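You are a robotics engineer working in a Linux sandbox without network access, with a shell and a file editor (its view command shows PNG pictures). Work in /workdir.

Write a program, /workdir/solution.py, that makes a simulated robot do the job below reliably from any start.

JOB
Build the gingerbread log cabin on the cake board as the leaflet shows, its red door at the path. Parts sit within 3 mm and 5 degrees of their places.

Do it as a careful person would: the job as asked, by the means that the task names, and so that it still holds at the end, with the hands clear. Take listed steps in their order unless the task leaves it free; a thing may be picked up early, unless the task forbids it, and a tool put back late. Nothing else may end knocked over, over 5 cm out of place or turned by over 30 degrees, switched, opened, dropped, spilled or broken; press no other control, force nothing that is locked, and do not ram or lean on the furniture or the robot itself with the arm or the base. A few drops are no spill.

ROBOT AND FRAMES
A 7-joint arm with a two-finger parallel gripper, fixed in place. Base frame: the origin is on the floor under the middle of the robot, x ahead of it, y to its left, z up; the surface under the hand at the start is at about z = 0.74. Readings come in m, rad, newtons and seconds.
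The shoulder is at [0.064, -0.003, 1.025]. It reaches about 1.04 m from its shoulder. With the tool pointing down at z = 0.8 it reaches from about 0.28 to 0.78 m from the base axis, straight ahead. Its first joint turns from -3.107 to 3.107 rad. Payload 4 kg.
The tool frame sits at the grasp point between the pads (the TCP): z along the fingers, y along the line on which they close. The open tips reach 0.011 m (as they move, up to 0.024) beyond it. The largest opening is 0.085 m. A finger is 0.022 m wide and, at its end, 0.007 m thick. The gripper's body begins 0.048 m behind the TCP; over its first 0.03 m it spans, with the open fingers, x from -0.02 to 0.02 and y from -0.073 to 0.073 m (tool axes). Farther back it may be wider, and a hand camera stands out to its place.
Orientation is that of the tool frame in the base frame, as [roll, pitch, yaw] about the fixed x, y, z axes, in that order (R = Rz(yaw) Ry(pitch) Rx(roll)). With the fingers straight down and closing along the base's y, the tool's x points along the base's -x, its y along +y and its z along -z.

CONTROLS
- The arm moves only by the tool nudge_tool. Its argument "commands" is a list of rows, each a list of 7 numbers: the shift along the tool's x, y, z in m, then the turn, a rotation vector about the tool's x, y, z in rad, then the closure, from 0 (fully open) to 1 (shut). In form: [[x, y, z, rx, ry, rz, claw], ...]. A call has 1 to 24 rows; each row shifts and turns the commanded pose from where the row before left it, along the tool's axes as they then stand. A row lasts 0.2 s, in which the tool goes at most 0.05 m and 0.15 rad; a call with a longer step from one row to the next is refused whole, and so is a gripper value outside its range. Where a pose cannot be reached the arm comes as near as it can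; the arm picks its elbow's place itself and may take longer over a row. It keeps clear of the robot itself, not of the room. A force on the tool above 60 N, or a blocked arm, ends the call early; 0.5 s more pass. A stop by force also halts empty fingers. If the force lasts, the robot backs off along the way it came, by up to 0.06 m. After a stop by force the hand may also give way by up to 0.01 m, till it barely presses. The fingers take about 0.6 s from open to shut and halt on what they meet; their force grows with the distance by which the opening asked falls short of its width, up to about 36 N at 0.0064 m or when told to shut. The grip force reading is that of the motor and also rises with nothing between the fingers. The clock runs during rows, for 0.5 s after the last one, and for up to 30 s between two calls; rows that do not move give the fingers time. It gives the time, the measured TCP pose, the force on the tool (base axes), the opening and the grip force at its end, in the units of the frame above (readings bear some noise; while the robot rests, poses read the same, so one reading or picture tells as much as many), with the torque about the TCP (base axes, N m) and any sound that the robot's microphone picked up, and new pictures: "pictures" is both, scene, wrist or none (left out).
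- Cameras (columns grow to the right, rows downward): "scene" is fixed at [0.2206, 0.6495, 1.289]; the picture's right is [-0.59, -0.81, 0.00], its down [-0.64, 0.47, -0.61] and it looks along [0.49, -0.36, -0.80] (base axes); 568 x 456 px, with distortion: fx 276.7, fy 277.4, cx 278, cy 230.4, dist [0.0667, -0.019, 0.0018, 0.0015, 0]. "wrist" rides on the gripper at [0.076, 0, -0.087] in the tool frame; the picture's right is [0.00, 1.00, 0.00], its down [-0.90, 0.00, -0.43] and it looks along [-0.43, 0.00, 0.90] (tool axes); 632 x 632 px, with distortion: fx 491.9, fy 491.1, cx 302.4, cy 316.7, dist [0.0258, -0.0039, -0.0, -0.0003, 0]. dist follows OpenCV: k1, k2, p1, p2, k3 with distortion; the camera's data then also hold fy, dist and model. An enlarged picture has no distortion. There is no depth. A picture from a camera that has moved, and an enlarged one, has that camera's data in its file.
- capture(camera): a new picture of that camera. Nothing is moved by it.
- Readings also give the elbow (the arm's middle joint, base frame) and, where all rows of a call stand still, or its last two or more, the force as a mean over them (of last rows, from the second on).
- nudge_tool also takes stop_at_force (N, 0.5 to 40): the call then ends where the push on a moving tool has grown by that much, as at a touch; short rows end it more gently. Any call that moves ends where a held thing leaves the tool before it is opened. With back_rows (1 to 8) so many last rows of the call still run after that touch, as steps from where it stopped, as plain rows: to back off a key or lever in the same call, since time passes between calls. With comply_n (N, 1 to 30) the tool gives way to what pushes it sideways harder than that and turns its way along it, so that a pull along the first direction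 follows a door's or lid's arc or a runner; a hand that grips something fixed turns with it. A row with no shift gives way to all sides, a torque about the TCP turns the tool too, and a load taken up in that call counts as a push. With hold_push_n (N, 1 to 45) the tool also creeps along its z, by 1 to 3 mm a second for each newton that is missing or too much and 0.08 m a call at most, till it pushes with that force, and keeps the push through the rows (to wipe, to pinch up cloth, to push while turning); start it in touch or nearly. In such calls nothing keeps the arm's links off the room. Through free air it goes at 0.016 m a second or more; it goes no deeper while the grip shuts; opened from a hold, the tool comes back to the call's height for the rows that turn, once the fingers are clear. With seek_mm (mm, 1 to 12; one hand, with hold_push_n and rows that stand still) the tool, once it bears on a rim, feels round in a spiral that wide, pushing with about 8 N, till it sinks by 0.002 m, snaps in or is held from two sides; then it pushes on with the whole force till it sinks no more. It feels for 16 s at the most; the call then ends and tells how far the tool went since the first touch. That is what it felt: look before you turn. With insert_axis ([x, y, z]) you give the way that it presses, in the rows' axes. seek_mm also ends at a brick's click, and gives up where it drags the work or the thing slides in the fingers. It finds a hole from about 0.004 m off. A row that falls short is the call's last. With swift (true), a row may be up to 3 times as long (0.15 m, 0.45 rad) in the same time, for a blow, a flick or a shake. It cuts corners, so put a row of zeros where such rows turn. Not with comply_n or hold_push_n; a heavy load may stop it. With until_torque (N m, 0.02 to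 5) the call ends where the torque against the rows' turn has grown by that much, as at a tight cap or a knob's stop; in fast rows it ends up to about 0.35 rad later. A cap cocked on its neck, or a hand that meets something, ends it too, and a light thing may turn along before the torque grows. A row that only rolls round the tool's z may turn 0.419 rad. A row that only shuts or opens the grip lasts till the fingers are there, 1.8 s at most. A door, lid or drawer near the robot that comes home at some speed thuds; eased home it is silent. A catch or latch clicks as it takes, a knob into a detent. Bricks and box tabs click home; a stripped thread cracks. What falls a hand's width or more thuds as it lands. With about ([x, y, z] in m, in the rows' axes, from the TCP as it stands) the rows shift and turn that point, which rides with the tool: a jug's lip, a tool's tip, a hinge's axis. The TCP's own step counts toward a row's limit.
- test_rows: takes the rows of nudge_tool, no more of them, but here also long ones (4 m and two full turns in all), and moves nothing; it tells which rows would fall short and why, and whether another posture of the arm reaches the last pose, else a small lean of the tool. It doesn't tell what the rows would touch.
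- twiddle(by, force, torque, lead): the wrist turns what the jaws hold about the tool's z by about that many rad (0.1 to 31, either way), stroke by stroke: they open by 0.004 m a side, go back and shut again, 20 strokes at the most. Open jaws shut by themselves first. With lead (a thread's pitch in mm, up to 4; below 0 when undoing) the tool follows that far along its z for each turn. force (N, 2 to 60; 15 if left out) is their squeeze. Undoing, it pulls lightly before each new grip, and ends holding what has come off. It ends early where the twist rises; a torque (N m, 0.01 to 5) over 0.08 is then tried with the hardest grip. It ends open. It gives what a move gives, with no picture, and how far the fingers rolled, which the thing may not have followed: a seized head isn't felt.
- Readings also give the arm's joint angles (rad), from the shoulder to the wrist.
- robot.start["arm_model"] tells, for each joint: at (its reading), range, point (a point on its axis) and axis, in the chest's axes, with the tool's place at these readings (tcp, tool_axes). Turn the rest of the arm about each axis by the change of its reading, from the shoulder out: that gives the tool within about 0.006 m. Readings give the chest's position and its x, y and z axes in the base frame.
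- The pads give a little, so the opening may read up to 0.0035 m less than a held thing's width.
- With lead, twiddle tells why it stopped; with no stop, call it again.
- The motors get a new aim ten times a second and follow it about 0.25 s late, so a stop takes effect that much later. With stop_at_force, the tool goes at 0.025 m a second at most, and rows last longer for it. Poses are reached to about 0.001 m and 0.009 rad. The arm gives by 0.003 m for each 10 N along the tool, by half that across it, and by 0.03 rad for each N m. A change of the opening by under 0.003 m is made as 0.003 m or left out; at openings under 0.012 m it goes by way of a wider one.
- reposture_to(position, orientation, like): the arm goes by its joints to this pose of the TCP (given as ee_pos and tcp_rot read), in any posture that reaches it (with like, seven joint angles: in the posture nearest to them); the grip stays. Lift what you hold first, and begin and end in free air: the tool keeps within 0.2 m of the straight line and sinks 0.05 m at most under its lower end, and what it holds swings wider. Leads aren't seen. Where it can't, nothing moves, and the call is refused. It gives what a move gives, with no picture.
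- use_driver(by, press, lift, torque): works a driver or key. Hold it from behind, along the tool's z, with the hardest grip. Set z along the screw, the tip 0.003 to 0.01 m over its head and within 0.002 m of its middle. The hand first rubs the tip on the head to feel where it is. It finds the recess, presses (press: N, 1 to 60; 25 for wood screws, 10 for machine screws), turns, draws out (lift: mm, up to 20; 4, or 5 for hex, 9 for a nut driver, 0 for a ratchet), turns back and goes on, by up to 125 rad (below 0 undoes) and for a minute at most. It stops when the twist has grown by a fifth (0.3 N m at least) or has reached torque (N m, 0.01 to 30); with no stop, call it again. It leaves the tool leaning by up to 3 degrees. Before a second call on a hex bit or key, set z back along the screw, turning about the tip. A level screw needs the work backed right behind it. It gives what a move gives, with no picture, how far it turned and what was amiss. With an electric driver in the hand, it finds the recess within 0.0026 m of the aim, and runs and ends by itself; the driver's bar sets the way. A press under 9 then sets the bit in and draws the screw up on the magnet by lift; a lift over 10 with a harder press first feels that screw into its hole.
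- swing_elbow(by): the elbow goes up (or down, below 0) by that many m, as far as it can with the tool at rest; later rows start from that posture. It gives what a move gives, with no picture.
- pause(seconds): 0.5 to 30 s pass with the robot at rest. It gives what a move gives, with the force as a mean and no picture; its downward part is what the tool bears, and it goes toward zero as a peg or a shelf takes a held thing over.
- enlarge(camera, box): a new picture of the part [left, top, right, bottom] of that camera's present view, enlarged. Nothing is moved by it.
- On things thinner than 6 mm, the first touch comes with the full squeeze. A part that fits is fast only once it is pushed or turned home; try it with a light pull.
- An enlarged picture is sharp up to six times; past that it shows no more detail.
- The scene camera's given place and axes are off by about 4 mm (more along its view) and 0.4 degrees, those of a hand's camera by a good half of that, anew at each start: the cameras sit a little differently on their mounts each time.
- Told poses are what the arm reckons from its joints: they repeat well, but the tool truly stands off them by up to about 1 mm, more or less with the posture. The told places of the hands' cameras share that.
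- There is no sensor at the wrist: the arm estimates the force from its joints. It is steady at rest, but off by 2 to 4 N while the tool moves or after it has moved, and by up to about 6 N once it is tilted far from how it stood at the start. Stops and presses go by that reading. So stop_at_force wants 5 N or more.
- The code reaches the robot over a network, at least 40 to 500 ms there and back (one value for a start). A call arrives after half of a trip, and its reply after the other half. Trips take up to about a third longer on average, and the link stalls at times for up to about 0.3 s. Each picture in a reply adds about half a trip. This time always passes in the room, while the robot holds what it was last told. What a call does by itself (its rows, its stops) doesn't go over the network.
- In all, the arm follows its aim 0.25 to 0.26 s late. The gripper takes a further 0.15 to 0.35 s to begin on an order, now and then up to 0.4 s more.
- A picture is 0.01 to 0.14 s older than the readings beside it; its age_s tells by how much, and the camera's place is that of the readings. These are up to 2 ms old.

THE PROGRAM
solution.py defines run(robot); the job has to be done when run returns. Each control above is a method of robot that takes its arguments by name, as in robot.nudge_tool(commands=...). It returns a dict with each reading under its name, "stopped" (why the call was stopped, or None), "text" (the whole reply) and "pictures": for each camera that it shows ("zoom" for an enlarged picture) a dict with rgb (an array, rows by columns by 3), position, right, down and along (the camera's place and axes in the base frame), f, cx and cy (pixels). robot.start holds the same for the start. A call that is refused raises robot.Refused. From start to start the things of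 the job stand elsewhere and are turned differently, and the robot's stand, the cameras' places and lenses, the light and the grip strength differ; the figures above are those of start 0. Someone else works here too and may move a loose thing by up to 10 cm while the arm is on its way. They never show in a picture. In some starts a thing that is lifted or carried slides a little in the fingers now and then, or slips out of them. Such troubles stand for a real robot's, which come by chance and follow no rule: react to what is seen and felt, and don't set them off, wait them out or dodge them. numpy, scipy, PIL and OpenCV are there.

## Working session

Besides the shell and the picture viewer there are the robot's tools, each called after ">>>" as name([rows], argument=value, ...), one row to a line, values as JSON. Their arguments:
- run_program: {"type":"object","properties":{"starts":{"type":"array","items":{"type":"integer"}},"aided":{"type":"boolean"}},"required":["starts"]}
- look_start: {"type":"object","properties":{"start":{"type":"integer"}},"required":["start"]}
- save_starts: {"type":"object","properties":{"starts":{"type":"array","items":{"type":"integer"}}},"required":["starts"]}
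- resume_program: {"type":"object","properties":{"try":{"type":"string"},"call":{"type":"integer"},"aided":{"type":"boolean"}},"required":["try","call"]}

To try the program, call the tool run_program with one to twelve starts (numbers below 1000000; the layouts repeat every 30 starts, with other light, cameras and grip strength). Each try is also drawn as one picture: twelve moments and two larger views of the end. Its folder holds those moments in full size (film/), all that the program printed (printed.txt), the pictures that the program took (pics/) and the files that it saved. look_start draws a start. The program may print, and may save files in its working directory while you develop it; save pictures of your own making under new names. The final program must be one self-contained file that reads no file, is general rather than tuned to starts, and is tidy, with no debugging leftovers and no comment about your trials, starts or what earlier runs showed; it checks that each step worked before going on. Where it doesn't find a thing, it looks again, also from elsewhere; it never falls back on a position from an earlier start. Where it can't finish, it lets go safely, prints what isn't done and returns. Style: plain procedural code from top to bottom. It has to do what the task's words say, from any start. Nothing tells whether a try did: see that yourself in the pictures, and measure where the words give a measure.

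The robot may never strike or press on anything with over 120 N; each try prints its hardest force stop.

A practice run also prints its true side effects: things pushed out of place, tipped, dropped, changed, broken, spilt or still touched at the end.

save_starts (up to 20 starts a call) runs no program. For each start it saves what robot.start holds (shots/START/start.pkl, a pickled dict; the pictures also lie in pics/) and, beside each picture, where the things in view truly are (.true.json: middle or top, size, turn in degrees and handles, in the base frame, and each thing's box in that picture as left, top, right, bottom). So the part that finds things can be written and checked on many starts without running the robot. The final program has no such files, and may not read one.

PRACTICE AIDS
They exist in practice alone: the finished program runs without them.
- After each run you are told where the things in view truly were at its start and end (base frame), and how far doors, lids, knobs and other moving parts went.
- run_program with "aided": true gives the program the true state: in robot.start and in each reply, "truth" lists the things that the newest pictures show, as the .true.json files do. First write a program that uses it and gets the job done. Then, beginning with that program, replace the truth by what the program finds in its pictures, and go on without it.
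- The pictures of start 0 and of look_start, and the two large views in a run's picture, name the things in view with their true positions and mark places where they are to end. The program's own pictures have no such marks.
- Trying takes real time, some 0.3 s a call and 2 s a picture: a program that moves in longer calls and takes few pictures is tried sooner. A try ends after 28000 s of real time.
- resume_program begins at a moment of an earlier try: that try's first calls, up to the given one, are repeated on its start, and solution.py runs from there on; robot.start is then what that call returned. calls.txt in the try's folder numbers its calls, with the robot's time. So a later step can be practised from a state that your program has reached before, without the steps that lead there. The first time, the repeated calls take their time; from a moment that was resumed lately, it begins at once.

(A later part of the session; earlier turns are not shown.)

```bash
cd /workdir && sed -n 1,420p solution.py
```

```text
"""Builds the gingerbread log cabin on the cake board, by the wrist camera and by touch.

The hand looks over the table and fits the outlines of the board and the parts to what it sees. It then takes the
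parts in the leaflet's order, lowers each into its notches and looks whether it sits. A step that fails raises
RuntimeError; the hand then puts down what it holds, looks over the table again and goes on from there.

Poses are 4 x 4 matrices in the base frame. A shape is a list of convex solids, each an array of corners.
"""
import collections
import functools
import itertools
import types

import cv2
import numpy as np
from numpy.linalg import inv, norm
from scipy.spatial import ConvexHull
from scipy.spatial.transform import Rotation

MM = 0.001
DEG = np.pi / 180
UP = np.array([0.0, 0.0, 1.0])


# ---------------------------------------------------------------- geometry

def frame(xyz=(0, 0, 0), turn=(0, 0, 0)):
    """The pose with this position and rotation vector."""
    pose = np.eye(4)
    pose[:3, :3] = cv2.Rodrigues(np.array(turn, float))[0]
    pose[:3, 3] = xyz
    return pose


def level(x, y, z, yaw):
    """The upright pose with this position and heading."""
    return frame((x, y, z), (0, 0, yaw))


def turn_of(pose):
    return Rotation.from_matrix(pose[:3, :3]).as_rotvec()


def yaw_of(pose):
    return np.arctan2(pose[1, 0], pose[0, 0])


def wrapped(angle):
    return (angle + np.pi) % (2 * np.pi) - np.pi


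def heading(angle):
    return np.array([np.cos(angle), np.sin(angle), 0.0])


def moved(pose, points):
    """Points given in a pose's own frame, in the frame that the pose is given in."""
    return np.asarray(points) @ pose[:3, :3].T + pose[:3, 3]


def placed(pose, shape):
    return [moved(pose, solid) for solid in shape]


def box(xs, ys, zs):
    """Corners of a box whose limits are given in mm."""
    return MM * np.array(list(itertools.product(xs, ys, zs)), float)


def prism(xs, section):
    """Corners of a (y, z) section drawn out along x, all given in mm."""
    return MM * np.array([(x, y, z) for x in xs for y, z in section], float)


def rod(x, y, radius, zs):
    """Corners of an upright round rod given in mm."""
    return MM * np.array([(x + radius * np.cos(a), y + radius * np.sin(a), z)
                          for a in np.arange(8) * np.pi / 4 for z in zs])


# ---------------------------------------------------------------- the things and the hand

def timber(x0, x1, z0, z1, cut0=0.0, cut1=0.0):
    """A length of log with bevelled edges, its corners cut at either end; all in mm."""
    bevel, corners = 0.5, []
    for x, cut, inward in ((x0, cut0, 1), (x1, cut1, -1)):
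        for (z, up), side in itertools.product(((z0, 1), (z1, -1)), (-1, 1)):
            for y, dz in ((6.5 - bevel, 0), (6.5, bevel)):
                corners.append((x + inward * cut, side * y, z + up * dz))
                corners.append((x + inward * dz, side * y, z + up * max(cut, dz)))
    return MM * np.unique(corners, axis=0)


def notched_log(half, low=-14):
    """A log along x, notched above and below near both ends."""
    inner, outer = half - 29.3, half - 14.7
    return [timber(-inner, inner, low, 14, 1.5, 1.5), timber(outer, half, low, 14, 1.5, 2),
            timber(-half, -outer, low, 14, 2, 1.5), timber(1 - half, half - 1, max(low, -7), 7)]


def roof_shape():
    """Two slabs, two gables and the chimney, from the middle of the underside, with x along the ridge."""
    slabs = [prism((-72, 72), [(0, 60), (62.6 * s, 20.3), (60 * s, 16), (0, 54)]) for s in (-1, 1)]
    gables = [prism((x - 6.5, x + 6.5), [(-58, 1), (58, 1), (58, 17), (0, 54), (-58, 17)]) for x in (-50, 50)]
    return slabs + gables + [box((-11, 11), (-11, 11), (53, 84))]


# BROWN is each kind of part's gingerbread, whose outline is sought in pictures; BULK is the room that it takes.
# A "long" log is one that is not yet known to be the plain, the door or a window log.
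LONG_LOG, SHORT_LOG = notched_log(72), notched_log(58)
BROWN = {"plain": LONG_LOG, "door": LONG_LOG, "window": LONG_LOG, "long": LONG_LOG, "short": SHORT_LOG,
         "roof": roof_shape()}
CHIMNEY_CAP = box((-12, 12), (-12, 12), (84, 89))
EAVES_ICING = [box((x - 6.5, x + 6.5), (58 * s, 67 * s), (19, 23)) for x in np.linspace(-58, 58, 6) for s in (-1, 1)]
BULK = {kind: [box((-72, 72), (-6.5, 6.5), (-14, 14))] for kind in ("plain", "door", "window", "long")}
BULK["short"] = [box((-58, 58), (-6.5, 6.5), (-14, 14))]
BULK["roof"] = [prism((-72, 72), [(-63, 16), (-63, 21), (0, 61), (63, 21), (63, 16)]),
                box((-57, 57), (-58, 58), (0, 17)), box((-12, 12), (-12, 12), (53, 89))]

# The board's frame is on its icing, with the path toward -y.
BOARD_THICKNESS = 0.012
BOARD = box((-110, 110), (-85, 85), (-12, 0))
SILLS = [solid for x in (-0.05, 0.05) for solid in placed(level(x, 0, 0, np.pi / 2), notched_log(58, 0))]
SWEETS = box((-5, 5), (-79, -47), (0, 3))
CABIN_FLOOR = box((-43, 43), (-29, 29), (0,))
TREE = np.vstack([rod(89, -64, 13, (0, 12)), rod(89, -64, 2, (36,))])
PLAN = [("plain", level(0, 0.036, 0.014, 0)), ("door", level(0, -0.036, 0.014, 0)),
        ("short", level(-0.05, 0, 0.028, np.pi / 2)), ("short", level(0.05, 0, 0.028, np.pi / 2)),
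        ("window", level(0, 0.036, 0.042, 0)), ("window", level(0, -0.036, 0.042, 0)),
        ("roof", level(0, 0, 0.042, 0))]

# The leaflet's frame is at the middle of its lower front edge, with y toward its back.
LEAFLET = prism((-210, 210), [(0, 0), (115, 0), (80, 296), (60, 296)])


def fingertip(opening):
    """How far the fingertips reach beyond the TCP."""
    return np.sqrt(0.057 ** 2 - (opening / 2 - 0.0055) ** 2) - 0.033


def fingers(opening):
    """The two fingers and their linkages in the tool frame."""
    y, z = opening / 2 / MM, fingertip(opening) / MM
    finger = [(y, z), (y + 7.5, z), (y + 15, z - 20), (y + 15, z - 40), (y, z - 40)]
    linkage = [(y, z - 39), (y + 32, z - 42), (73, -70), (73, -100), (y, -100)]
    return [prism(xs, [(side * a, b) for a, b in section])
            for xs, section in (((-11, 11), finger), ((-20, 20), linkage)) for side in (-1, 1)]


WRIST = [box((-20, 20), (-40, 40), (-48, -78)), rod(0, 0, 46, (-78, -170)),
         rod(0, 0, 50, (-170, -260)), rod(0, 0, 50, (-260, -350)),
         box((58, 102), (-17, 17), (-118, -76)), box((35, 88), (-48, 48), (-178, -132)),
         box((-57, -30), (-18, 18), (-137, -83))]


# ---------------------------------------------------------------- the arm

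SHOULDER = np.array([0.06, 0.0, 1.025])
UPPER_ARM, FOREARM, WRIST_TO_TCP = 0.4208, 0.3144, 0.3095
FULL_STRETCH = 0.727
FULL_OPENING = 0.0853
DOWNWARD = np.diag([1.0, -1.0, -1.0, 1.0])


def posture(pose):
    """Joint angles of the elbow-up posture for a tool pose, and the distance from shoulder to wrist."""
    wrist = pose[:3, 3] - WRIST_TO_TCP * pose[:3, 2] - SHOULDER
    stretch = norm(wrist)
    d = np.clip(stretch, 0.2, UPPER_ARM + FOREARM - 1e-4)
    base = np.arctan2(wrist[1], wrist[0])
    elbow = np.pi - np.arccos((UPPER_ARM ** 2 + FOREARM ** 2 - d ** 2) / (2 * UPPER_ARM * FOREARM))
    shoulder = np.arccos(wrist[2] / stretch) - np.arccos((UPPER_ARM ** 2 + d ** 2 - FOREARM ** 2) / (2 * UPPER_ARM * d))
    m = (inv(frame(turn=(0, 0, base)) @ frame(turn=(0, shoulder + elbow, 0))) @ pose)[:3, :3]
    hand = [-np.arctan2(m[1, 2], m[0, 2]), np.arccos(np.clip(m[2, 2], -1, 1)), np.arctan2(m[2, 1], m[2, 0])]
    return np.array([base, shoulder, 0, elbow, *hand]), stretch


def strain(pose):
    """How near a pose takes the arm to its limits: 0 when at ease, over 1 when out of reach."""
    joints, stretch = posture(pose)
    return max(0, (stretch - FULL_STRETCH + 0.04) / 0.04, (0.40 - stretch) / 0.1, (abs(joints[4]) - 1.4) / 0.6,
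               (0.55 - joints[5]) / 0.3, (joints[5] - 1.75) / 0.23, (abs(joints[6]) - 2.1) / 0.7)


def drawn_in(pose, by=0.0):
    """The pose shifted toward the robot by so much, or by as much more as brings it within reach."""
    wrist = pose[:3, 3] - WRIST_TO_TCP * pose[:3, 2] - SHOULDER
    radius = norm(wrist[:2])
    limit = np.sqrt(max((FULL_STRETCH - 0.002) ** 2 - wrist[2] ** 2, 0.01))
    return frame(-max(by, radius - limit) * np.array([*wrist[:2], 0]) / radius) @ pose


def glide(start, goal, step=0.03, swivel=True):
    """One pose per row from start to goal. The hand spins the way round that its last joint allows.

    With swivel its lean spins along with it, which keeps a held part level; without, the wrist takes the shorter way.
    """
    ends = []
    for pose in (start, goal):
        q = Rotation.from_matrix((pose @ DOWNWARD)[:3, :3]).as_quat()
        bearing = posture(pose)[0][0]
        spin = bearing + wrapped(2 * np.arctan2(q[2], q[3]) - bearing)
        unspin = level(0, 0, 0, -spin)
        lean = unspin @ pose @ DOWNWARD if swivel else pose @ DOWNWARD @ unspin
        ends.append(np.array([*pose[:3, 3], spin, *turn_of(lean)]))
    change = ends[1] - ends[0]
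    count = int(np.ceil(max(norm(change[:3]) / step, (abs(change[3]) + norm(change[4:])) / 0.13, 1e-6)))
    return [(level(*p[:4]) @ frame(turn=p[4:]) if swivel else frame(p[:3], p[4:]) @ level(0, 0, 0, p[3])) @ DOWNWARD
            for p in np.linspace(*ends, count + 1)[1:]]


def tool_pose(reading):
    return frame(reading["ee_pos"], Rotation.from_euler("xyz", reading["tcp_rot"]).as_rotvec())


def follow(job, poses, picture=False, **options):
    """Runs the tool through the poses, one per row. Returns why it stopped early, or None."""
    poses = list(poses) + [poses[-1]] * (2 if picture else 0)
    claw = float(np.clip(1 - job.opening / FULL_OPENING, 0, 1))
    for first in range(0, len(poses), 24):
        batch = poses[first:first + 24]
        steps = [inv(a) @ b for a, b in zip([job.aim] + batch, batch)]
        rows = [[float(v) for v in (*s[:3, 3], *turn_of(s), claw)] for s in steps]
        wanted = "wrist" if picture and first + 24 >= len(poses) else "none"
        job.reading = job.robot.nudge_tool(commands=rows, pictures=wanted, **options)
        job.tool = tool_pose(job.reading)
        # The commanded pose cannot be read back: it is tracked, and in free air drawn gently toward the measured one.
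        miss = np.eye(4) if "stop_at_force" in options else inv(batch[-1]) @ job.tool
        if job.reading["stopped"] or norm(miss[:3, 3]) > 0.008 or norm(turn_of(miss)) > 0.05:
            job.aim = job.tool
            return job.reading["stopped"] or "the arm fell short"
        job.aim = batch[-1] @ frame(0.3 * miss[:3, 3], 0.3 * turn_of(miss))
    return None


def reposture(job, goal):
    """Goes to a pose high above the table: by the joints, ending elbow-up with the wrist unwound, or else straight."""
    try:
        job.reading = job.robot.reposture_to(position=goal[:3, 3].tolist(), like=posture(goal)[0].tolist(),
                                             orientation=Rotation.from_matrix(goal[:3, :3]).as_euler("xyz").tolist())
        job.aim = job.tool = tool_pose(job.reading)
    except job.robot.Refused:
        follow(job, glide(job.aim, goal))


def raise_elbow(job):
    """The arm picks its elbow's place itself; this brings it back up before the joints wind to their ends."""
    joints = job.reading["joint angles"]
    if abs(joints[2]) > 0.5 and joints[1] > 0.3:
        job.reading = job.robot.swing_elbow(by=0.2)
        job.tool = tool_pose(job.reading)


CAMERA = frame((0.076, 0, -0.087), (0, -25.4 * DEG, 0)) @ frame(turn=(0, 0, np.pi / 2))


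def viewpoint(target, eye, spin):
    """The tool pose that has the camera at eye, the target clear above the fingers, and this heading."""
    ray = (target - eye) / norm(target - eye)
    axis = np.cross(-UP, ray)
    lean = frame(turn=axis * np.arccos(np.clip(-ray[2], -1, 1)) / max(norm(axis), 1e-9))
    pose = lean @ frame(turn=(0, 0, spin)) @ frame(turn=(0, -21 * DEG, 0)) @ DOWNWARD
    pose[:3, 3] = eye - pose[:3, :3] @ CAMERA[:3, 3]
    return pose


# ---------------------------------------------------------------- reading pictures

# Colours are measured as logarithms of ratios, which do not change with the brightness.
BROWN_LEVEL, GREEN_LEVEL, PALE_GREEN_LEVEL = 0.25, 0.08, 0.05
EDGE_BLEED = 0.25  # pixels by which a bright ground eats into a darker edge
NEAREST = 0.015


def project(view, points, camera=None):
    """The pixel positions of points in a view."""
    p = moved(inv(view["camera"] if camera is None else camera), points)
    return p[..., :2] / np.maximum(p[..., 2:], NEAREST) * view["focal"] + view["centre"]


def sample(image, pixels, outside=0):
    """Values of an image at a 2-D array of pixel positions."""
    method = cv2.INTER_NEAREST if image.dtype == np.uint8 else cv2.INTER_LINEAR
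    return cv2.remap(image, pixels.astype(np.float32), None, method, borderValue=outside)


def silhouette(view, solids, grow=0):
    """The pixels that the solids cover, as far as they lie before the camera."""
    mask = np.zeros(view["red"].shape, np.uint8)
    for solid in solids:
        depth = (solid - view["camera"][:3, 3]) @ view["camera"][:3, 2] - NEAREST
        cuts = [(solid[a] * depth[b] - solid[b] * depth[a]) / (depth[b] - depth[a])
                for a, b in itertools.product(np.flatnonzero(depth <= 0), np.flatnonzero(depth > 0))]
        if depth.max() > 0:
            corners = np.round(8 * project(view, [*solid[depth > 0], *cuts])).astype(np.int32)
            cv2.fillConvexPoly(mask, cv2.convexHull(corners), 1, shift=3)
    return cv2.dilate(mask, np.ones((2 * grow + 1,) * 2, np.uint8))


def told_mount(reading):
    """The wrist camera's pose in the tool frame, as a reading tells it."""
    picture = reading["pictures"]["wrist"]
    axes = Rotation.from_matrix(np.column_stack([picture["right"], picture["down"], picture["along"]]))
    return inv(tool_pose(reading)) @ frame(picture["position"], axes.as_rotvec())


def read_view(job):
    """The newest wrist picture without its distortion, with its colour measures and its camera."""
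    picture = job.reading["pictures"]["wrist"]
    focal = np.array([picture["f"], picture.get("fy", picture["f"])])
    lens = np.array([[focal[0], 0, picture["cx"]], [0, focal[1], picture["cy"]], [0, 0, 1]])
    rgb = cv2.undistort(np.ascontiguousarray(picture["rgb"]), lens, np.array(picture.get("dist", [0] * 5), float))
    rgb = rgb.astype(np.float32)
    r, g, b = np.log(cv2.GaussianBlur(rgb, (0, 0), 0.8) + 3).transpose(2, 0, 1)
    view = {"rgb": rgb, "red": r - g, "green": g - (r + b) / 2, "focal": focal, "centre": lens[:2, 2], "tool": job.tool}
    place_view(job, view)
    hidden = silhouette(view, placed(job.tool, fingers(job.reading["grip_width"])), 7 if job.calibrated else 22)
    hidden[:8] = hidden[-8:] = hidden[:, :8] = hidden[:, -8:] = 1
    view["hidden"] = hidden
    return view


def place_view(job, view):
    """Sets a view's camera as it is now known, and tells the gingerbread and its windows from the brown floor."""
    view["camera"] = view["tool"] @ job.mount
    beyond = 1 - silhouette(view, [job.table]) if job.calibrated else np.zeros(view["red"].shape, np.uint8)
    view["floor"] = beyond & (view["red"] > BROWN_LEVEL / 2)
    view["baked"] = (1 - beyond) & ((view["red"] > BROWN_LEVEL) | (view["red"] > 0) & (view["green"] > 0.25))


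def outline(view, solids, blocked):
    """Points along the visible outline of some solids, with their pixels and outward directions."""
    points, normals = [], []
    for solid in solids:
        pixels = project(view, solid)
        ring = cv2.convexHull(pixels.astype(np.float32), returnPoints=False)[:, 0]
        sides = pixels[np.roll(ring, -1)] - pixels[ring]
        lengths = norm(sides, axis=1) + 1e-9
        ends = np.cumsum(lengths)
        marks = np.arange(0, ends[-1], max(3, ends[-1] / 400))
        k = np.searchsorted(ends, marks)
        share = ((ends[k] - marks) / lengths[k])[:, None]
        points.append(share * solid[ring[k]] + (1 - share) * solid[np.roll(ring, -1)[k]])
        normals.append(sides[k, ::-1] * (1, -1) / lengths[k, None])
    points, normals = np.vstack(points), np.vstack(normals)
    pixels = project(view, points)
    line = pixels[:, None] + normals[:, None] * np.array([-4, 0, 2, 4, 6])[:, None]
    covered = sample(blocked | view["floor"] | silhouette(view, solids), line[:, 2:], 1).any(1)
    covered |= sample(view["hidden"], line, 1).any(1)
    return points[~covered], pixels[~covered], normals[~covered]


def find_edges(view, pixels, normals, reach):
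    """How far along each normal the gingerbread ends, within so many pixels, and whether it does."""
    steps = np.arange(-reach - 2, reach + 5)
    brown = sample(view["red"], pixels[:, None] + normals[:, None] * steps[:, None]) > BROWN_LEVEL
    window = np.lib.stride_tricks.sliding_window_view(brown, 6, 1)
    ends = window[..., :2].all(2) & ~window[..., 2:].any(2)
    at = steps[:ends.shape[1]] + 1.5
    offset, found = at[np.argmin(np.abs(at) + 1000 * ~ends, axis=1)], ends.any(1)
    fine = np.arange(-3, 3.1, 0.5)
    for _ in range(2):
        colour = sample(view["rgb"], pixels[:, None] + normals[:, None] * (offset[:, None] + fine)[..., None])
        colour -= colour[:, -2:].mean(1, keepdims=True)
        inside = colour[:, :2].mean(1)
        share = np.einsum("ntc,nc->nt", colour, inside) / (np.sum(inside ** 2, 1)[:, None] + 1)
        offset = offset + np.clip(0.5 * np.clip(share, 0, 1)[:, 2:-2].sum(1) - 2.25, -1.5, 1.5)
    return offset + EDGE_BLEED, found


def match(view, solids, blocked, reach):
    """The outline's points, the edges found for them within reach (m), and the pixels to a metre there."""
    points, pixels, normals = outline(view, solids, blocked)
    if len(points) == 0:
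        return points, pixels, normals, np.zeros(0), np.zeros(0, bool), 1.0
    scale = view["focal"][0] / np.median(norm(points - view["camera"][:3, 3], axis=1))
    offset, found = find_edges(view, pixels, normals, int(reach * scale) + 2)
    return points, pixels + normals * offset[:, None], normals, offset, found, scale


def agreement(views, solids, others, tolerance=0.0008):
    """How many points of the solids' outline lie on an edge in the views, and how many do not."""
    good = bad = 0
    for view in views:
        _, _, _, offset, found, scale = match(view, solids, silhouette(view, others), tolerance)
        hits = np.sum(found & (np.abs(offset) < 0.8 + tolerance * scale))
        good, bad = good + hits, bad + len(found) - hits
    return good, bad


def fit(views, shape, pose, spread, others, reach, mount_spread=0.0):
    """Shifts and turns a shape until its outline lies on the gingerbread's edges in the views.

    spread is how far the pose may be off along and about its own axes, and reach how far the edges may be.
    Returns the pose and, where mount_spread leaves it free, the correction of the camera on its mount.
    """
    sigma = np.concatenate([spread, mount_spread * np.array([1, 1, 1, 2, 2, 2])])
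    free = np.flatnonzero(sigma)
    blocked = [silhouette(view, others) for view in views]
    x = np.zeros(12)

    def state(x):
        d = x * sigma
        return pose @ frame(d[:3], d[3:6]), frame(d[6:9], d[9:])

    def misses(x, found):
        guess, mount = state(x)
        return np.concatenate([
            np.sum((project(view, moved(guess, points), view["camera"] @ mount) - edges) * normals, 1)
            for view, (points, edges, normals, _) in zip(views, found)])

    for within in np.geomspace(reach, min(reach, 0.0008), 3 + int(reach / 0.004)):
        guess, mount = state(x)
        found = []
        for view, mask in zip(views, blocked):
            view = {**view, "camera": view["camera"] @ mount}
            points, edges, normals, _, ok, scale = match(view, placed(guess, shape), mask, within)
            found.append((moved(inv(guess), points[ok]), edges[ok], normals[ok], np.full(ok.sum(), scale)))
        softness = 0.4 + 0.3 * within * np.concatenate([f[3] for f in found])
        for _ in range(3):
```

```bash
cd /workdir && sed -n 420,900p solution.py
```

```text
        for _ in range(3):
            miss = misses(x, found)
            slope = np.stack([(misses(x + 1e-3 * np.eye(12)[k], found) - miss) / 1e-3 for k in free], 1)
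            weight = 1 / (1 + (miss / softness) ** 2) / (1 + softness) ** 2
            x[free] -= np.linalg.solve(slope.T @ (slope * weight[:, None]) + np.eye(len(free)),
                                       slope.T @ (weight * miss) + x[free])
    return state(x)


# ---------------------------------------------------------------- charting the table

CELL = 0.003
CHART_ORIGIN = np.array([-0.2, -0.6])
CHART = CHART_ORIGIN + CELL * np.stack(np.meshgrid(np.arange(512), np.arange(540)), -1)
# How far a pose may be off along and about its axes, for a thing that rests on the table and for one that may not.
ON_TABLE = np.array([0.02, 0.02, 0, 0, 0, 0.2])
ANY_WAY = np.array([0.005, 0.005, 0.005, 0.3, 0.1, 0.1])


def cells(points):
    """Where points lie on the chart."""
    return (np.asarray(points)[..., :2] - CHART_ORIGIN) / CELL


def footprint(solid, grow=0.0):
    """The cells of the chart that lie under a solid, or within so much of it."""
    mask = np.zeros(CHART.shape[:2], np.uint8)
    cv2.fillConvexPoly(mask, cv2.convexHull(np.round(cells(solid)).astype(np.int32)), 1)
    size = 2 * int(round(grow / CELL)) + 1
    return cv2.dilate(mask, cv2.getStructuringElement(cv2.MORPH_ELLIPSE, (size, size))) > 0


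def layers(views, height, blockers=()):
    """For each view and cell at this height: whether it is seen, how green it is and whether it is brown."""
    points = np.dstack([CHART, np.full(CHART.shape[:2], height)])
    seen, green, brown = [], [], []
    for view in views:
        pixels = project(view, points)
        seen.append(sample(view["hidden"] | silhouette(view, blockers, 4), pixels, 1) == 0)
        green.append(seen[-1] * sample(cv2.blur(view["green"], (3, 3)) * (view["red"] < 0.08), pixels))
        brown.append(seen[-1] & (sample(view["baked"], pixels) > 0))
    return np.array(seen), np.array(green), np.array(brown)


def brown_chart(job, views, height, blockers):
    """Gingerbread on the table at this height, each cell from the view most nearly above it; 0.5 is unseen."""
    seen, _, brown = layers(views, height, blockers)
    distance = np.array([norm(CHART - view["camera"][:2, 3], axis=2) for view in views]) + 10 * ~seen
    chart = np.take_along_axis(brown, distance.argmin(0)[None], 0)[0].astype(np.float32)
    chart = cv2.morphologyEx(chart, cv2.MORPH_CLOSE, np.ones((3, 3)))
    chart[~seen.any(0)] = 0.5
    return chart * footprint(job.table) * ~footprint(moved(job.leaflet, LEAFLET))


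def best_place(chart, patches, yaws):
    """Where a pattern of weighted rectangles (x0, x1, y0, y1 in mm, weight) scores best: score, x, y, yaw."""
    size = int(max(np.hypot(max(map(abs, p[:2])), max(map(abs, p[2:4]))) for p in patches) * MM / CELL) + 1
    grid = np.stack(np.meshgrid(*[np.arange(-size, size + 1) * CELL / MM] * 2), -1)
    best = (-np.inf, 0, 0, 0)
    for yaw in yaws:
        x, y = grid @ heading(yaw)[:2], grid @ heading(yaw + np.pi / 2)[:2]
        masks = [((x >= x0) & (x < x1) & (y >= y0) & (y < y1), weight) for x0, x1, y0, y1, weight in patches]
        kernel = sum(weight * mask / mask.sum() for mask, weight in masks).astype(np.float32)
        _, score, _, at = cv2.minMaxLoc(cv2.filter2D(chart.astype(np.float32), -1, kernel))
        best = max(best, (score, *CHART[at[1], at[0]], yaw))
    return best


def find_table(job, views):
    """Corners just within the green table top, as far as the views show it, or None."""
    bare = np.uint8(layers(views, job.height)[1].max(0) > GREEN_LEVEL)
    bare = cv2.morphologyEx(cv2.morphologyEx(bare, cv2.MORPH_OPEN, np.ones((5, 5))), cv2.MORPH_CLOSE, np.ones((15, 15)))
    count, labels, stats, _ = cv2.connectedComponentsWithStats(bare)
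    areas = stats[1:, cv2.CC_STAT_AREA] * CELL ** 2
    if count < 2 or areas.max() < 0.03:
        return None
    top = np.isin(labels, 1 + np.flatnonzero(areas > 0.15 * areas.max()))
    middle, size, angle = cv2.minAreaRect(CHART[top].astype(np.float32))
    corners = cv2.boxPoints((middle, (size[0] - 0.01, size[1] - 0.01), angle))
    return np.column_stack([corners, np.full(4, job.height)])


def table_frame(job):
    """A frame at the middle of the table top, x along it and y toward its back, and its half sizes."""
    sides = sorted([job.table[1] - job.table[0], job.table[2] - job.table[1]], key=norm)
    middle = job.table.mean(0)
    back = sides[0] * np.sign(sides[0] @ (middle - SHOULDER))
    return level(*middle, np.arctan2(back[1], back[0]) - np.pi / 2), norm(sides[1]) / 2, norm(sides[0]) / 2


def find_leaflet(job, covered):
    """The leaflet's pose: its foot covers a strip of the table, with bare table before and beside it."""
    pattern = [(-206, 206, 3, 30, 0.5), (-206, 206, 30, 100, 0.5), (-210, 210, -12, 0, -0.5),
               (-228, -212, 0, 80, -0.25), (212, 228, 0, 80, -0.25)]
    score, x, y, yaw = best_place(covered, pattern, yaw_of(table_frame(job)[0]) + np.arange(-30, 31) * DEG)
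    return level(x, y, job.height, yaw) if score > 0.65 else None


def find_board(job, views, covered):
    """The board's pose: its oblong on the table, turned so that the sweets and the tree are where they belong."""
    pattern = [(-108, 108, -83, 83, 1), (-125, -113, -85, 85, -0.15), (113, 125, -85, 85, -0.15),
               (-110, 110, -100, -88, -0.15), (-110, 110, 88, 100, -0.15)]
    chart = covered & ~footprint(moved(job.leaflet, LEAFLET), 0.006)
    score, x, y, yaw = best_place(chart, pattern, np.arange(0, 180, 3) * DEG)
    options = []
    for pose in (level(x, y, job.height + BOARD_THICKNESS, yaw + turn) for turn in (0, np.pi)):
        marks = 0
        for view in views:
            visible = 1 - view["hidden"]
            marks += np.sum(silhouette(view, [moved(pose, SWEETS)], 4) & visible & (view["red"] > 0.75))
            marks += np.sum(silhouette(view, [moved(pose, TREE)], 3) & visible & (view["red"] < -0.35))
        options.append((marks, pose))
    (fewer, _), (more, pose) = sorted(options, key=lambda option: option[0])
    return pose if score > 0.7 and more > 3 * fewer + 50 else None


def solids_of(part):
    """What a part hides from view."""
    return placed(part["pose"], BROWN[part["kind"]] + [CHIMNEY_CAP] * (part["kind"] == "roof"))


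def trim_of(part):
    """The white icing that breaks a part's brown outline."""
    return placed(part["pose"], [CHIMNEY_CAP, *EAVES_ICING] * (part["kind"] == "roof"))


def cabin_shape(job):
    """The gingerbread on the board, in the board's frame."""
    return SILLS + [solid for kind, slot in PLAN[:job.built] for solid in placed(slot, BROWN[kind])]


def scenery(job, but=None):
    """What stands on the table, except for one loose part or the board, and the shade within the finished walls."""
    solids = [moved(job.leaflet, LEAFLET), *placed(job.board, [TREE, SWEETS] + [CABIN_FLOOR] * (job.built > 5))]
    if but is not job.board:
        solids += placed(job.board, cabin_shape(job))
    if job.held is not None and but is not job.held:
        solids += solids_of({"kind": job.held["kind"], "pose": job.tool @ job.held["grip"]})
    return solids + [solid for part in job.parts if part is not but for solid in solids_of(part)]


def fit_part(views, part, others, reach, spread):
    """The part fitted to the views, with the number of outline points that agree and that do not."""
    stance = level(*part["pose"][:3, 3], yaw_of(part["pose"]))
    shape = placed(inv(stance) @ part["pose"], BROWN[part["kind"]])
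    pose = fit(views, shape, stance, spread, others + trim_of(part), reach)[0]
    part = {**part, "pose": pose @ inv(stance) @ part["pose"]}
    return part, *agreement(views, placed(pose, shape), others + trim_of(part), 0.0015)


def best_fit(views, guesses, others, reach, spread):
    """The guess, of kind and pose, whose outline fits the views best; None if none fits."""
    fits = [fit_part(views, {"kind": kind, "pose": pose}, others, reach, spread) for kind, pose in guesses]
    part, good, bad = max(fits, key=lambda f: f[1] - f[2])
    return {**part, "misfit": bad / good} if good > max(40, 1.2 * bad) else None


def lies_flat(job, part):
    """Whether a part can rest on the table as fitted: clear of the board, and not belied by a closer view."""
    return (part is not None and all(norm(spot - part["pose"][:3, 3]) > 0.015 for spot in job.belied)
            and clearance(cloud(BULK[part["kind"]]), [part["pose"]], bounds([moved(job.board, BOARD)])) > -0.002)


def find_parts(job, views):
    """Lists the loose parts on the table: first the roof, then the logs, upright or on their sides."""
    job.parts = []
    board = footprint(moved(job.board, box((-75, 75), (-62, 62), (0,))))
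    chart = brown_chart(job, views, job.height + 0.03, scenery(job)) * ~board
    score, x, y, yaw = best_place(chart, [(-70, 70, -62, 62, 1)], np.arange(0, 180, 6) * DEG)
    if score > 0.7:
        guesses = [("roof", level(x, y, job.height, yaw + turn)) for turn in (0, np.pi / 2)]
        roof = best_fit(views, guesses, scenery(job), 0.012, ON_TABLE)
        if lies_flat(job, roof):
            job.parts.append(roof)
    chart = brown_chart(job, views, job.height + 0.012, scenery(job)) * ~board
    pattern = [(-55, 55, -4, 4, 0.7), (-72, 72, -7, 7, 0.4), (-55, 55, -22, 22, -0.1)]
    for _ in range(12):
        score, x, y, yaw = best_place(chart, pattern, np.arange(0, 180, 5) * DEG)
        if score < 0.65:
            break
        line = np.array([x, y, 0]) + np.arange(-0.09, 0.091, 0.002)[:, None] * heading(yaw)
        pieces = np.cumsum(sample(chart, cells(line)[None])[0] <= 0.4)
        middle = line[pieces == pieces[len(line) // 2]].mean(0)
        stances = [level(*middle[:2], job.height + 0.014, yaw),
                   level(*middle[:2], job.height + 0.0065, yaw) @ frame(turn=(np.pi / 2, 0, 0))]
        log = best_fit(views, itertools.product(("long", "short"), stances), scenery(job), 0.012, ON_TABLE)
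        if lies_flat(job, log):
            job.parts.append(log)
        spent = np.vstack(solids_of(log)) if log else moved(stances[0], box((-55, 55), (-4, 4), (0,)))
        chart = chart * ~footprint(spent, 0.006)


# ---------------------------------------------------------------- finding a clear way

def cloud(solids):
    """Points spread over the edges and diagonals of the solids' faces."""
    points = []
    for solid in solids:
        edges = {pair for face in ConvexHull(solid).simplices for pair in itertools.combinations(sorted(face), 2)}
        points += [np.linspace(solid[a], solid[b], 2 + int(norm(solid[a] - solid[b]) / 0.011)) for a, b in edges]
    return 0.002 * np.unique(np.round(np.vstack(points) / 0.002), axis=0)


WRIST_CLOUD = cloud(WRIST)


@functools.lru_cache(maxsize=None)
def hand_cloud(opening):
    """Points over the fingers, the camera and the wrist, in the tool frame."""
    return np.vstack([cloud(fingers(opening)), WRIST_CLOUD])


def bounds(solids):
    """The bounding planes of each solid, and the box round it."""
    return [(np.unique(ConvexHull(solid).equations.round(6), axis=0), solid.min(0), solid.max(0)) for solid in solids]


def gingerbread(job, but=()):
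    """Plain solids round the sills, the parts built on and the loose parts, except for some of these."""
    solids = placed(job.board, [box((x - 6.5, x + 6.5), (-58, 58), (0, 14)) for x in (-50, 50)])
    solids += [solid for kind, slot in PLAN[:job.built] for solid in placed(job.board @ slot, BULK[kind])]
    return solids + [solid for part in job.parts if not any(part is other for other in but)
                     for solid in placed(part["pose"], BULK[part["kind"]])]


def obstacles(job, but=()):
    """The bounds of everything on the table, except for some loose parts."""
    solids = [moved(job.leaflet, LEAFLET)] if job.leaflet is not None else []
    if job.board is not None:
        solids += placed(job.board, [BOARD, TREE]) + gingerbread(job, but)
    return bounds(solids)


def clearance(points, poses, things):
    """The least distance of the points, carried through the poses, from the things; at most 0.03."""
    points = np.vstack([moved(pose, points) for pose in poses])
    least = 0.03
    for planes, low, high in things:
        near = points[points[:, 2] < high[2] + least]
        near = near[np.all((near > low - least) & (near < high + least), axis=1)]
        least = np.min(np.max(near @ planes[:, :3].T + planes[:, 3], axis=1), initial=least)
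    return least


def overhang(job, points, poses):
    """How far the points get behind the table or well beyond its ends, where walls may stand."""
    table, half_length, half_depth = table_frame(job)
    points = np.vstack([moved(inv(table) @ pose, points[::7]) for pose in poses])
    return max(0, np.abs(points[:, 0]).max() - half_length - 0.06, points[:, 1].max() - half_depth)


def raised(pose, by):
    """The pose so much higher, kept within reach."""
    return drawn_in(frame(by * UP) @ pose)


def route(job, goal):
    """Poses that lead to the goal clear of everything, as low and direct as may be; None if there are none."""
    points, things = hand_cloud(job.opening), obstacles(job) + bounds([np.vstack([job.table, job.table - 0.1 * UP])])
    if job.held is not None:
        points = np.vstack([points, cloud(placed(job.held["grip"], BULK[job.held["kind"]]))])
    ends = [job.aim, goal]
    margin = min(0.014, clearance(points, ends, things) - 0.002)
    beyond = overhang(job, points, ends) + 0.015
    most_strain = max(1, *map(strain, ends)) + 0.05
    table, _, half_depth = table_frame(job)
    # A carried part stays over the table and low, in case it slips; an empty hand passes above any part.
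    room = [moved(inv(table), pose[:3, 3])[1] + half_depth - 0.05 if job.held is not None else 1 for pose in ends]
    heights = ([0.13, 0.18, 0.25] if job.held is None else [0.0, 0.11, 0.14, 0.17, 0.21, 0.27]) + [0.35, 0.42]
    forward = [0.0, 0.04, 0.09, 0.15]
    ways = sorted(itertools.product(heights, forward, forward, (True, False)),
                  key=lambda way: 3 * way[0] + way[1] + way[2] - 0.1 * way[3])
    for height, *shifts, swivel in ways:
        lifted = [raised(pose, max(0, job.height + height - pose[2, 3])) for pose in ends]
        inner = [drawn_in(frame(-np.clip(most, 0, shift) * table[:3, 1]) @ pose)
                 for pose, shift, most in zip(lifted, shifts, room)]
        stops = [job.aim, lifted[0], inner[0], inner[1], lifted[1], goal]
        legs = [glide(a, b, 0.025, swivel) for a, b in zip(stops, stops[1:]) if not np.allclose(a, b, atol=1e-4)]
        poses = [pose for leg in legs for pose in [drawn_in(p) for p in leg[:-1]] + leg[-1:]] or [goal]
        if (max(map(strain, poses)) <= most_strain and overhang(job, points, poses) <= beyond
                and clearance(points, poses, things) >= margin):
            return poses
    return None


def move(job, poses, picture=False, **options):
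    """Follows the poses, which must go through; returns the view at their end if asked."""
    stopped = follow(job, poses, picture, **options)
    if stopped:
        raise RuntimeError(f"a move ended early: {stopped}")
    return read_view(job) if picture else None


def travel(job, goal, picture=False):
    """Takes the hand to the goal by a clear way; returns the view from there if asked."""
    poses = route(job, goal)
    if poses is None:
        raise RuntimeError("there is no clear way for the hand")
    raise_elbow(job)
    return move(job, poses, picture)


def look(job, options):
    """The view from the first of these poses that the hand can safely get to, or None."""
    points, things = hand_cloud(job.opening), obstacles(job)
    for pose in options:
        if strain(pose) < 0.95 and clearance(points, [pose], things) > 0.015 and overhang(job, points, [pose]) < 0.01:
            poses = route(job, pose)
            if poses is not None:
                raise_elbow(job)
                return move(job, poses, True)
    return None


# ---------------------------------------------------------------- looking over the table

def overhead(target, height):
    """A pose that looks down on the target from the robot's side, as steeply as the arm can reach."""
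    bearing = np.arctan2(target[1], target[0] - SHOULDER[0])
    poses = [viewpoint(target, target + height * UP - back * heading(bearing), bearing)
             for back in np.arange(0.08, 0.5, 0.01)]
    return next((pose for pose in poses if strain(pose) < 0.7), poses[-1])


def sweep_table(job, height):
    """Views from above along the whole table, going only where the table has already been seen."""
    if job.table is None:
        move(job, [raised(job.aim, rise) for rise in np.linspace(0, max(0, job.height + 0.42 - job.aim[2, 3]), 10)])
        for bearing in (30, 55, 5, 80, -20):
            spot = 0.68 * heading(bearing * DEG) + job.height * UP
            reposture(job, overhead(spot, height))
            views = [move(job, [job.aim], True)]
            job.table = find_table(job, views)
            if job.table is not None:
                break
        else:
            raise RuntimeError("the table is not in sight")
    else:
        spot = table_frame(job)[0][:3, 3]
        views = [travel(job, overhead(spot, height), True)]
    visited = [spot]
    while len(views) < 8:
        table, half_length, half_depth = table_frame(job)
        wanted = box(np.linspace(-1, 1, 15) * (half_length / MM + 30), np.array([-1, 0, 0.7]) * half_depth / MM, (0,))
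        seen = [sample(cv2.dilate(view["hidden"], np.ones((31, 31), np.uint8)),
                       project(view, moved(table, wanted))[None], 1)[0] == 0 for view in views]
        limit = max(half_length - 0.14, 0)
        spots = moved(table, np.clip(wanted[~np.any(seen, 0)], (-limit, -0.13, 0), (limit, -0.03, 0)))
        gap, spot = max(((min(norm(spot - other) for other in visited), spot) for spot in spots),
                        key=lambda option: option[0], default=(0, None))
        if gap < 0.05:
            break
        visited.append(spot)
        reposture(job, overhead(spot, height))
        views.append(move(job, [job.aim], True))
        if not job.calibrated:
            job.table = find_table(job, views)
    return views


def look_round(job, middle):
    """Close views of a spot from several sides, with the hand turned differently for each."""
    bearing = np.arctan2(middle[1], middle[0] - SHOULDER[0])
    views = []
    for spin, side in ((-95, -95), (0, 0), (0, 180), (95, 95)):
        eye = middle + 0.23 * UP + 0.09 * heading(bearing + side * DEG)
        views.append(look(job, [viewpoint(middle, eye - back * heading(bearing), bearing + spin * DEG)
                                for back in np.arange(0, 0.21, 0.02)]))
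    views = [view for view in views if view is not None]
    if len(views) < 2:
        raise RuntimeError("the hand cannot get to take a close look")
    return views


def cabin_top(job):
    return moved(job.board, (0, 0, 0.007 * job.built + 0.01))


def study_cabin(job):
    """Fixes the board's place, and the camera's true seat on the hand, from close views of what stands on it."""
    views, others = look_round(job, cabin_top(job)), scenery(job, job.board)
    board, correction = fit(views, cabin_shape(job), job.board, [0.01, 0.01, 0.002, 0, 0, 0.05], others,
                            0.012, 0.0005 if job.calibrated else 0.003)
    corrected = [{**view, "camera": view["camera"] @ correction} for view in views]
    good, bad = agreement(corrected, placed(board, cabin_shape(job)), others)
    if good > 2 * bad + 100:
        job.board, job.height = board, board[2, 3] - BOARD_THICKNESS
        job.mount, job.calibrated = job.mount @ correction, True
    elif not job.calibrated:
        raise RuntimeError("what stands on the board is not as expected")
    return views


def check_seated(job, views):
    """Counts the next part of the plan as built if the views show it down in its place; returns whether they do."""
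    kind, slot = PLAN[job.built]
    place = job.board @ slot
    part, good, bad = fit_part(views, {"kind": kind, "pose": place}, scenery(job), 0.005,
                               [0.002, 0.002, 0.004, 0.01, 0.04, 0.02])
    ends = np.array([(-0.05, 0, 0), (0.05, 0, 0)])
    off = moved(inv(place) @ part["pose"], ends) - ends
    seated = bool(good > 2 * bad + 40 and np.all(np.abs(off) < (0.003, 0.003, 0.0045)))
    job.built += seated
    return seated


def icing_patch(job, view, log):
    """Pixels in the middle of the log's face that is toward the camera, or None if the view does not show it."""
    eye = moved(inv(log["pose"]), view["camera"][:3, 3])
    if abs(eye[1]) < max(0.3 * norm(eye), 1.1 * norm(eye) ** 2):
        return None
    patch = box(np.linspace(-6, 6, 9), [7 * np.sign(eye[1])], np.linspace(-5, 4, 7))
    pixels = project(view, moved(log["pose"], patch))[None]
    return None if sample(view["hidden"] | silhouette(view, scenery(job, log), 1), pixels, 1).any() else pixels


def read_icing(job, view):
    """Tells the long logs in a view apart by their faces: a red door, a yellow window or nothing."""
    for log in job.parts:
        pixels = icing_patch(job, view, log) if log["kind"] == "long" else None
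        if pixels is not None:
            red, green = sample(view["red"], pixels), sample(view["green"], pixels)
            if np.mean((red > 0.75) & (green < -0.12)) > 0.5:
                log["kind"] = "door"
            elif np.mean((red > -0.03) & (red < 0.32) & (green > 0.1)) > 0.3:
                log["kind"] = "window"
            elif np.mean((red > 0.3) & (red < 0.75) & (np.abs(green) < 0.15)) > 0.9:
                log["kind"] = "plain"


def identify_logs(job, views):
    """Looks at the side of each long log whose face has not been seen yet."""
    for view in views:
        read_icing(job, view)
    for log in sorted(job.parts, key=lambda part: -part["pose"][1, 3]):
        middle = log["pose"][:3, 3]
        bearing = np.arctan2(middle[1], middle[0] - SHOULDER[0])
        for slant, distance in ((33, 0.27), (25, 0.24), (45, 0.32)):
            if log["kind"] != "long":
                break
            eyes = [moved(log["pose"], distance * np.array([0, side * np.sin(slant * DEG), 0]))
                    + distance * np.cos(slant * DEG) * UP for side in (-1, 1)]
            poses = [viewpoint(middle, eye, bearing + spin * DEG) for eye in eyes for spin in (0, -45, 45, -90, 90)]
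            view = look(job, sorted(poses, key=lambda pose: strain(pose) + pose[2, 2]))
            if view is not None:
                refit_parts(job, view)
                read_icing(job, view)


def refit_parts(job, view):
    """Corrects the places of the loose parts that a view shows well."""
    for part in job.parts:
        others = scenery(job, part)
        if len(outline(view, placed(part["pose"], BROWN[part["kind"]]), silhouette(view, others))[0]) > 100:
            fitted, good, bad = fit_part([view], part, others, 0.004, 0.1 * ON_TABLE)
            if good > 3 * bad:
                part.update(fitted)


def changes(job, view):
    """The area in m2 of the table where the view shows gingerbread that is not known, or lacks what is."""
    known = scenery(job)
    brown = (view["red"] > BROWN_LEVEL + 0.05).astype(np.uint8)
    table = cv2.erode(silhouette(view, [job.table]), np.ones((15, 15), np.uint8)) & (1 - view["hidden"])
    scale = view["focal"][0] / (view["camera"][2, 3] - job.height)
    size = int(0.004 * scale) + 1
    strange = brown & table & (1 - silhouette(view, known, size))
    parts = silhouette(view, [solid for part in job.parts for solid in solids_of(part)])
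    lacking = (cv2.erode(parts, np.ones((2 * size + 1,) * 2, np.uint8)) & table & (view["red"] < -0.03)
               & (view["green"] > GREEN_LEVEL))
    return cv2.morphologyEx(strange | lacking, cv2.MORPH_OPEN, np.ones((size, size), np.uint8)).sum() / scale ** 2


def missing(job, by_shape=False):
    """How many parts of each kind, or shape, are still to be built on and are not among the loose parts."""
    counts = collections.Counter()
    for kind, count in [(kind, 1) for kind, _ in PLAN[job.built:]] + [(part["kind"], -1) for part in job.parts]:
        counts["long" if by_shape and BROWN[kind] is LONG_LOG else kind] += count
    return counts
```

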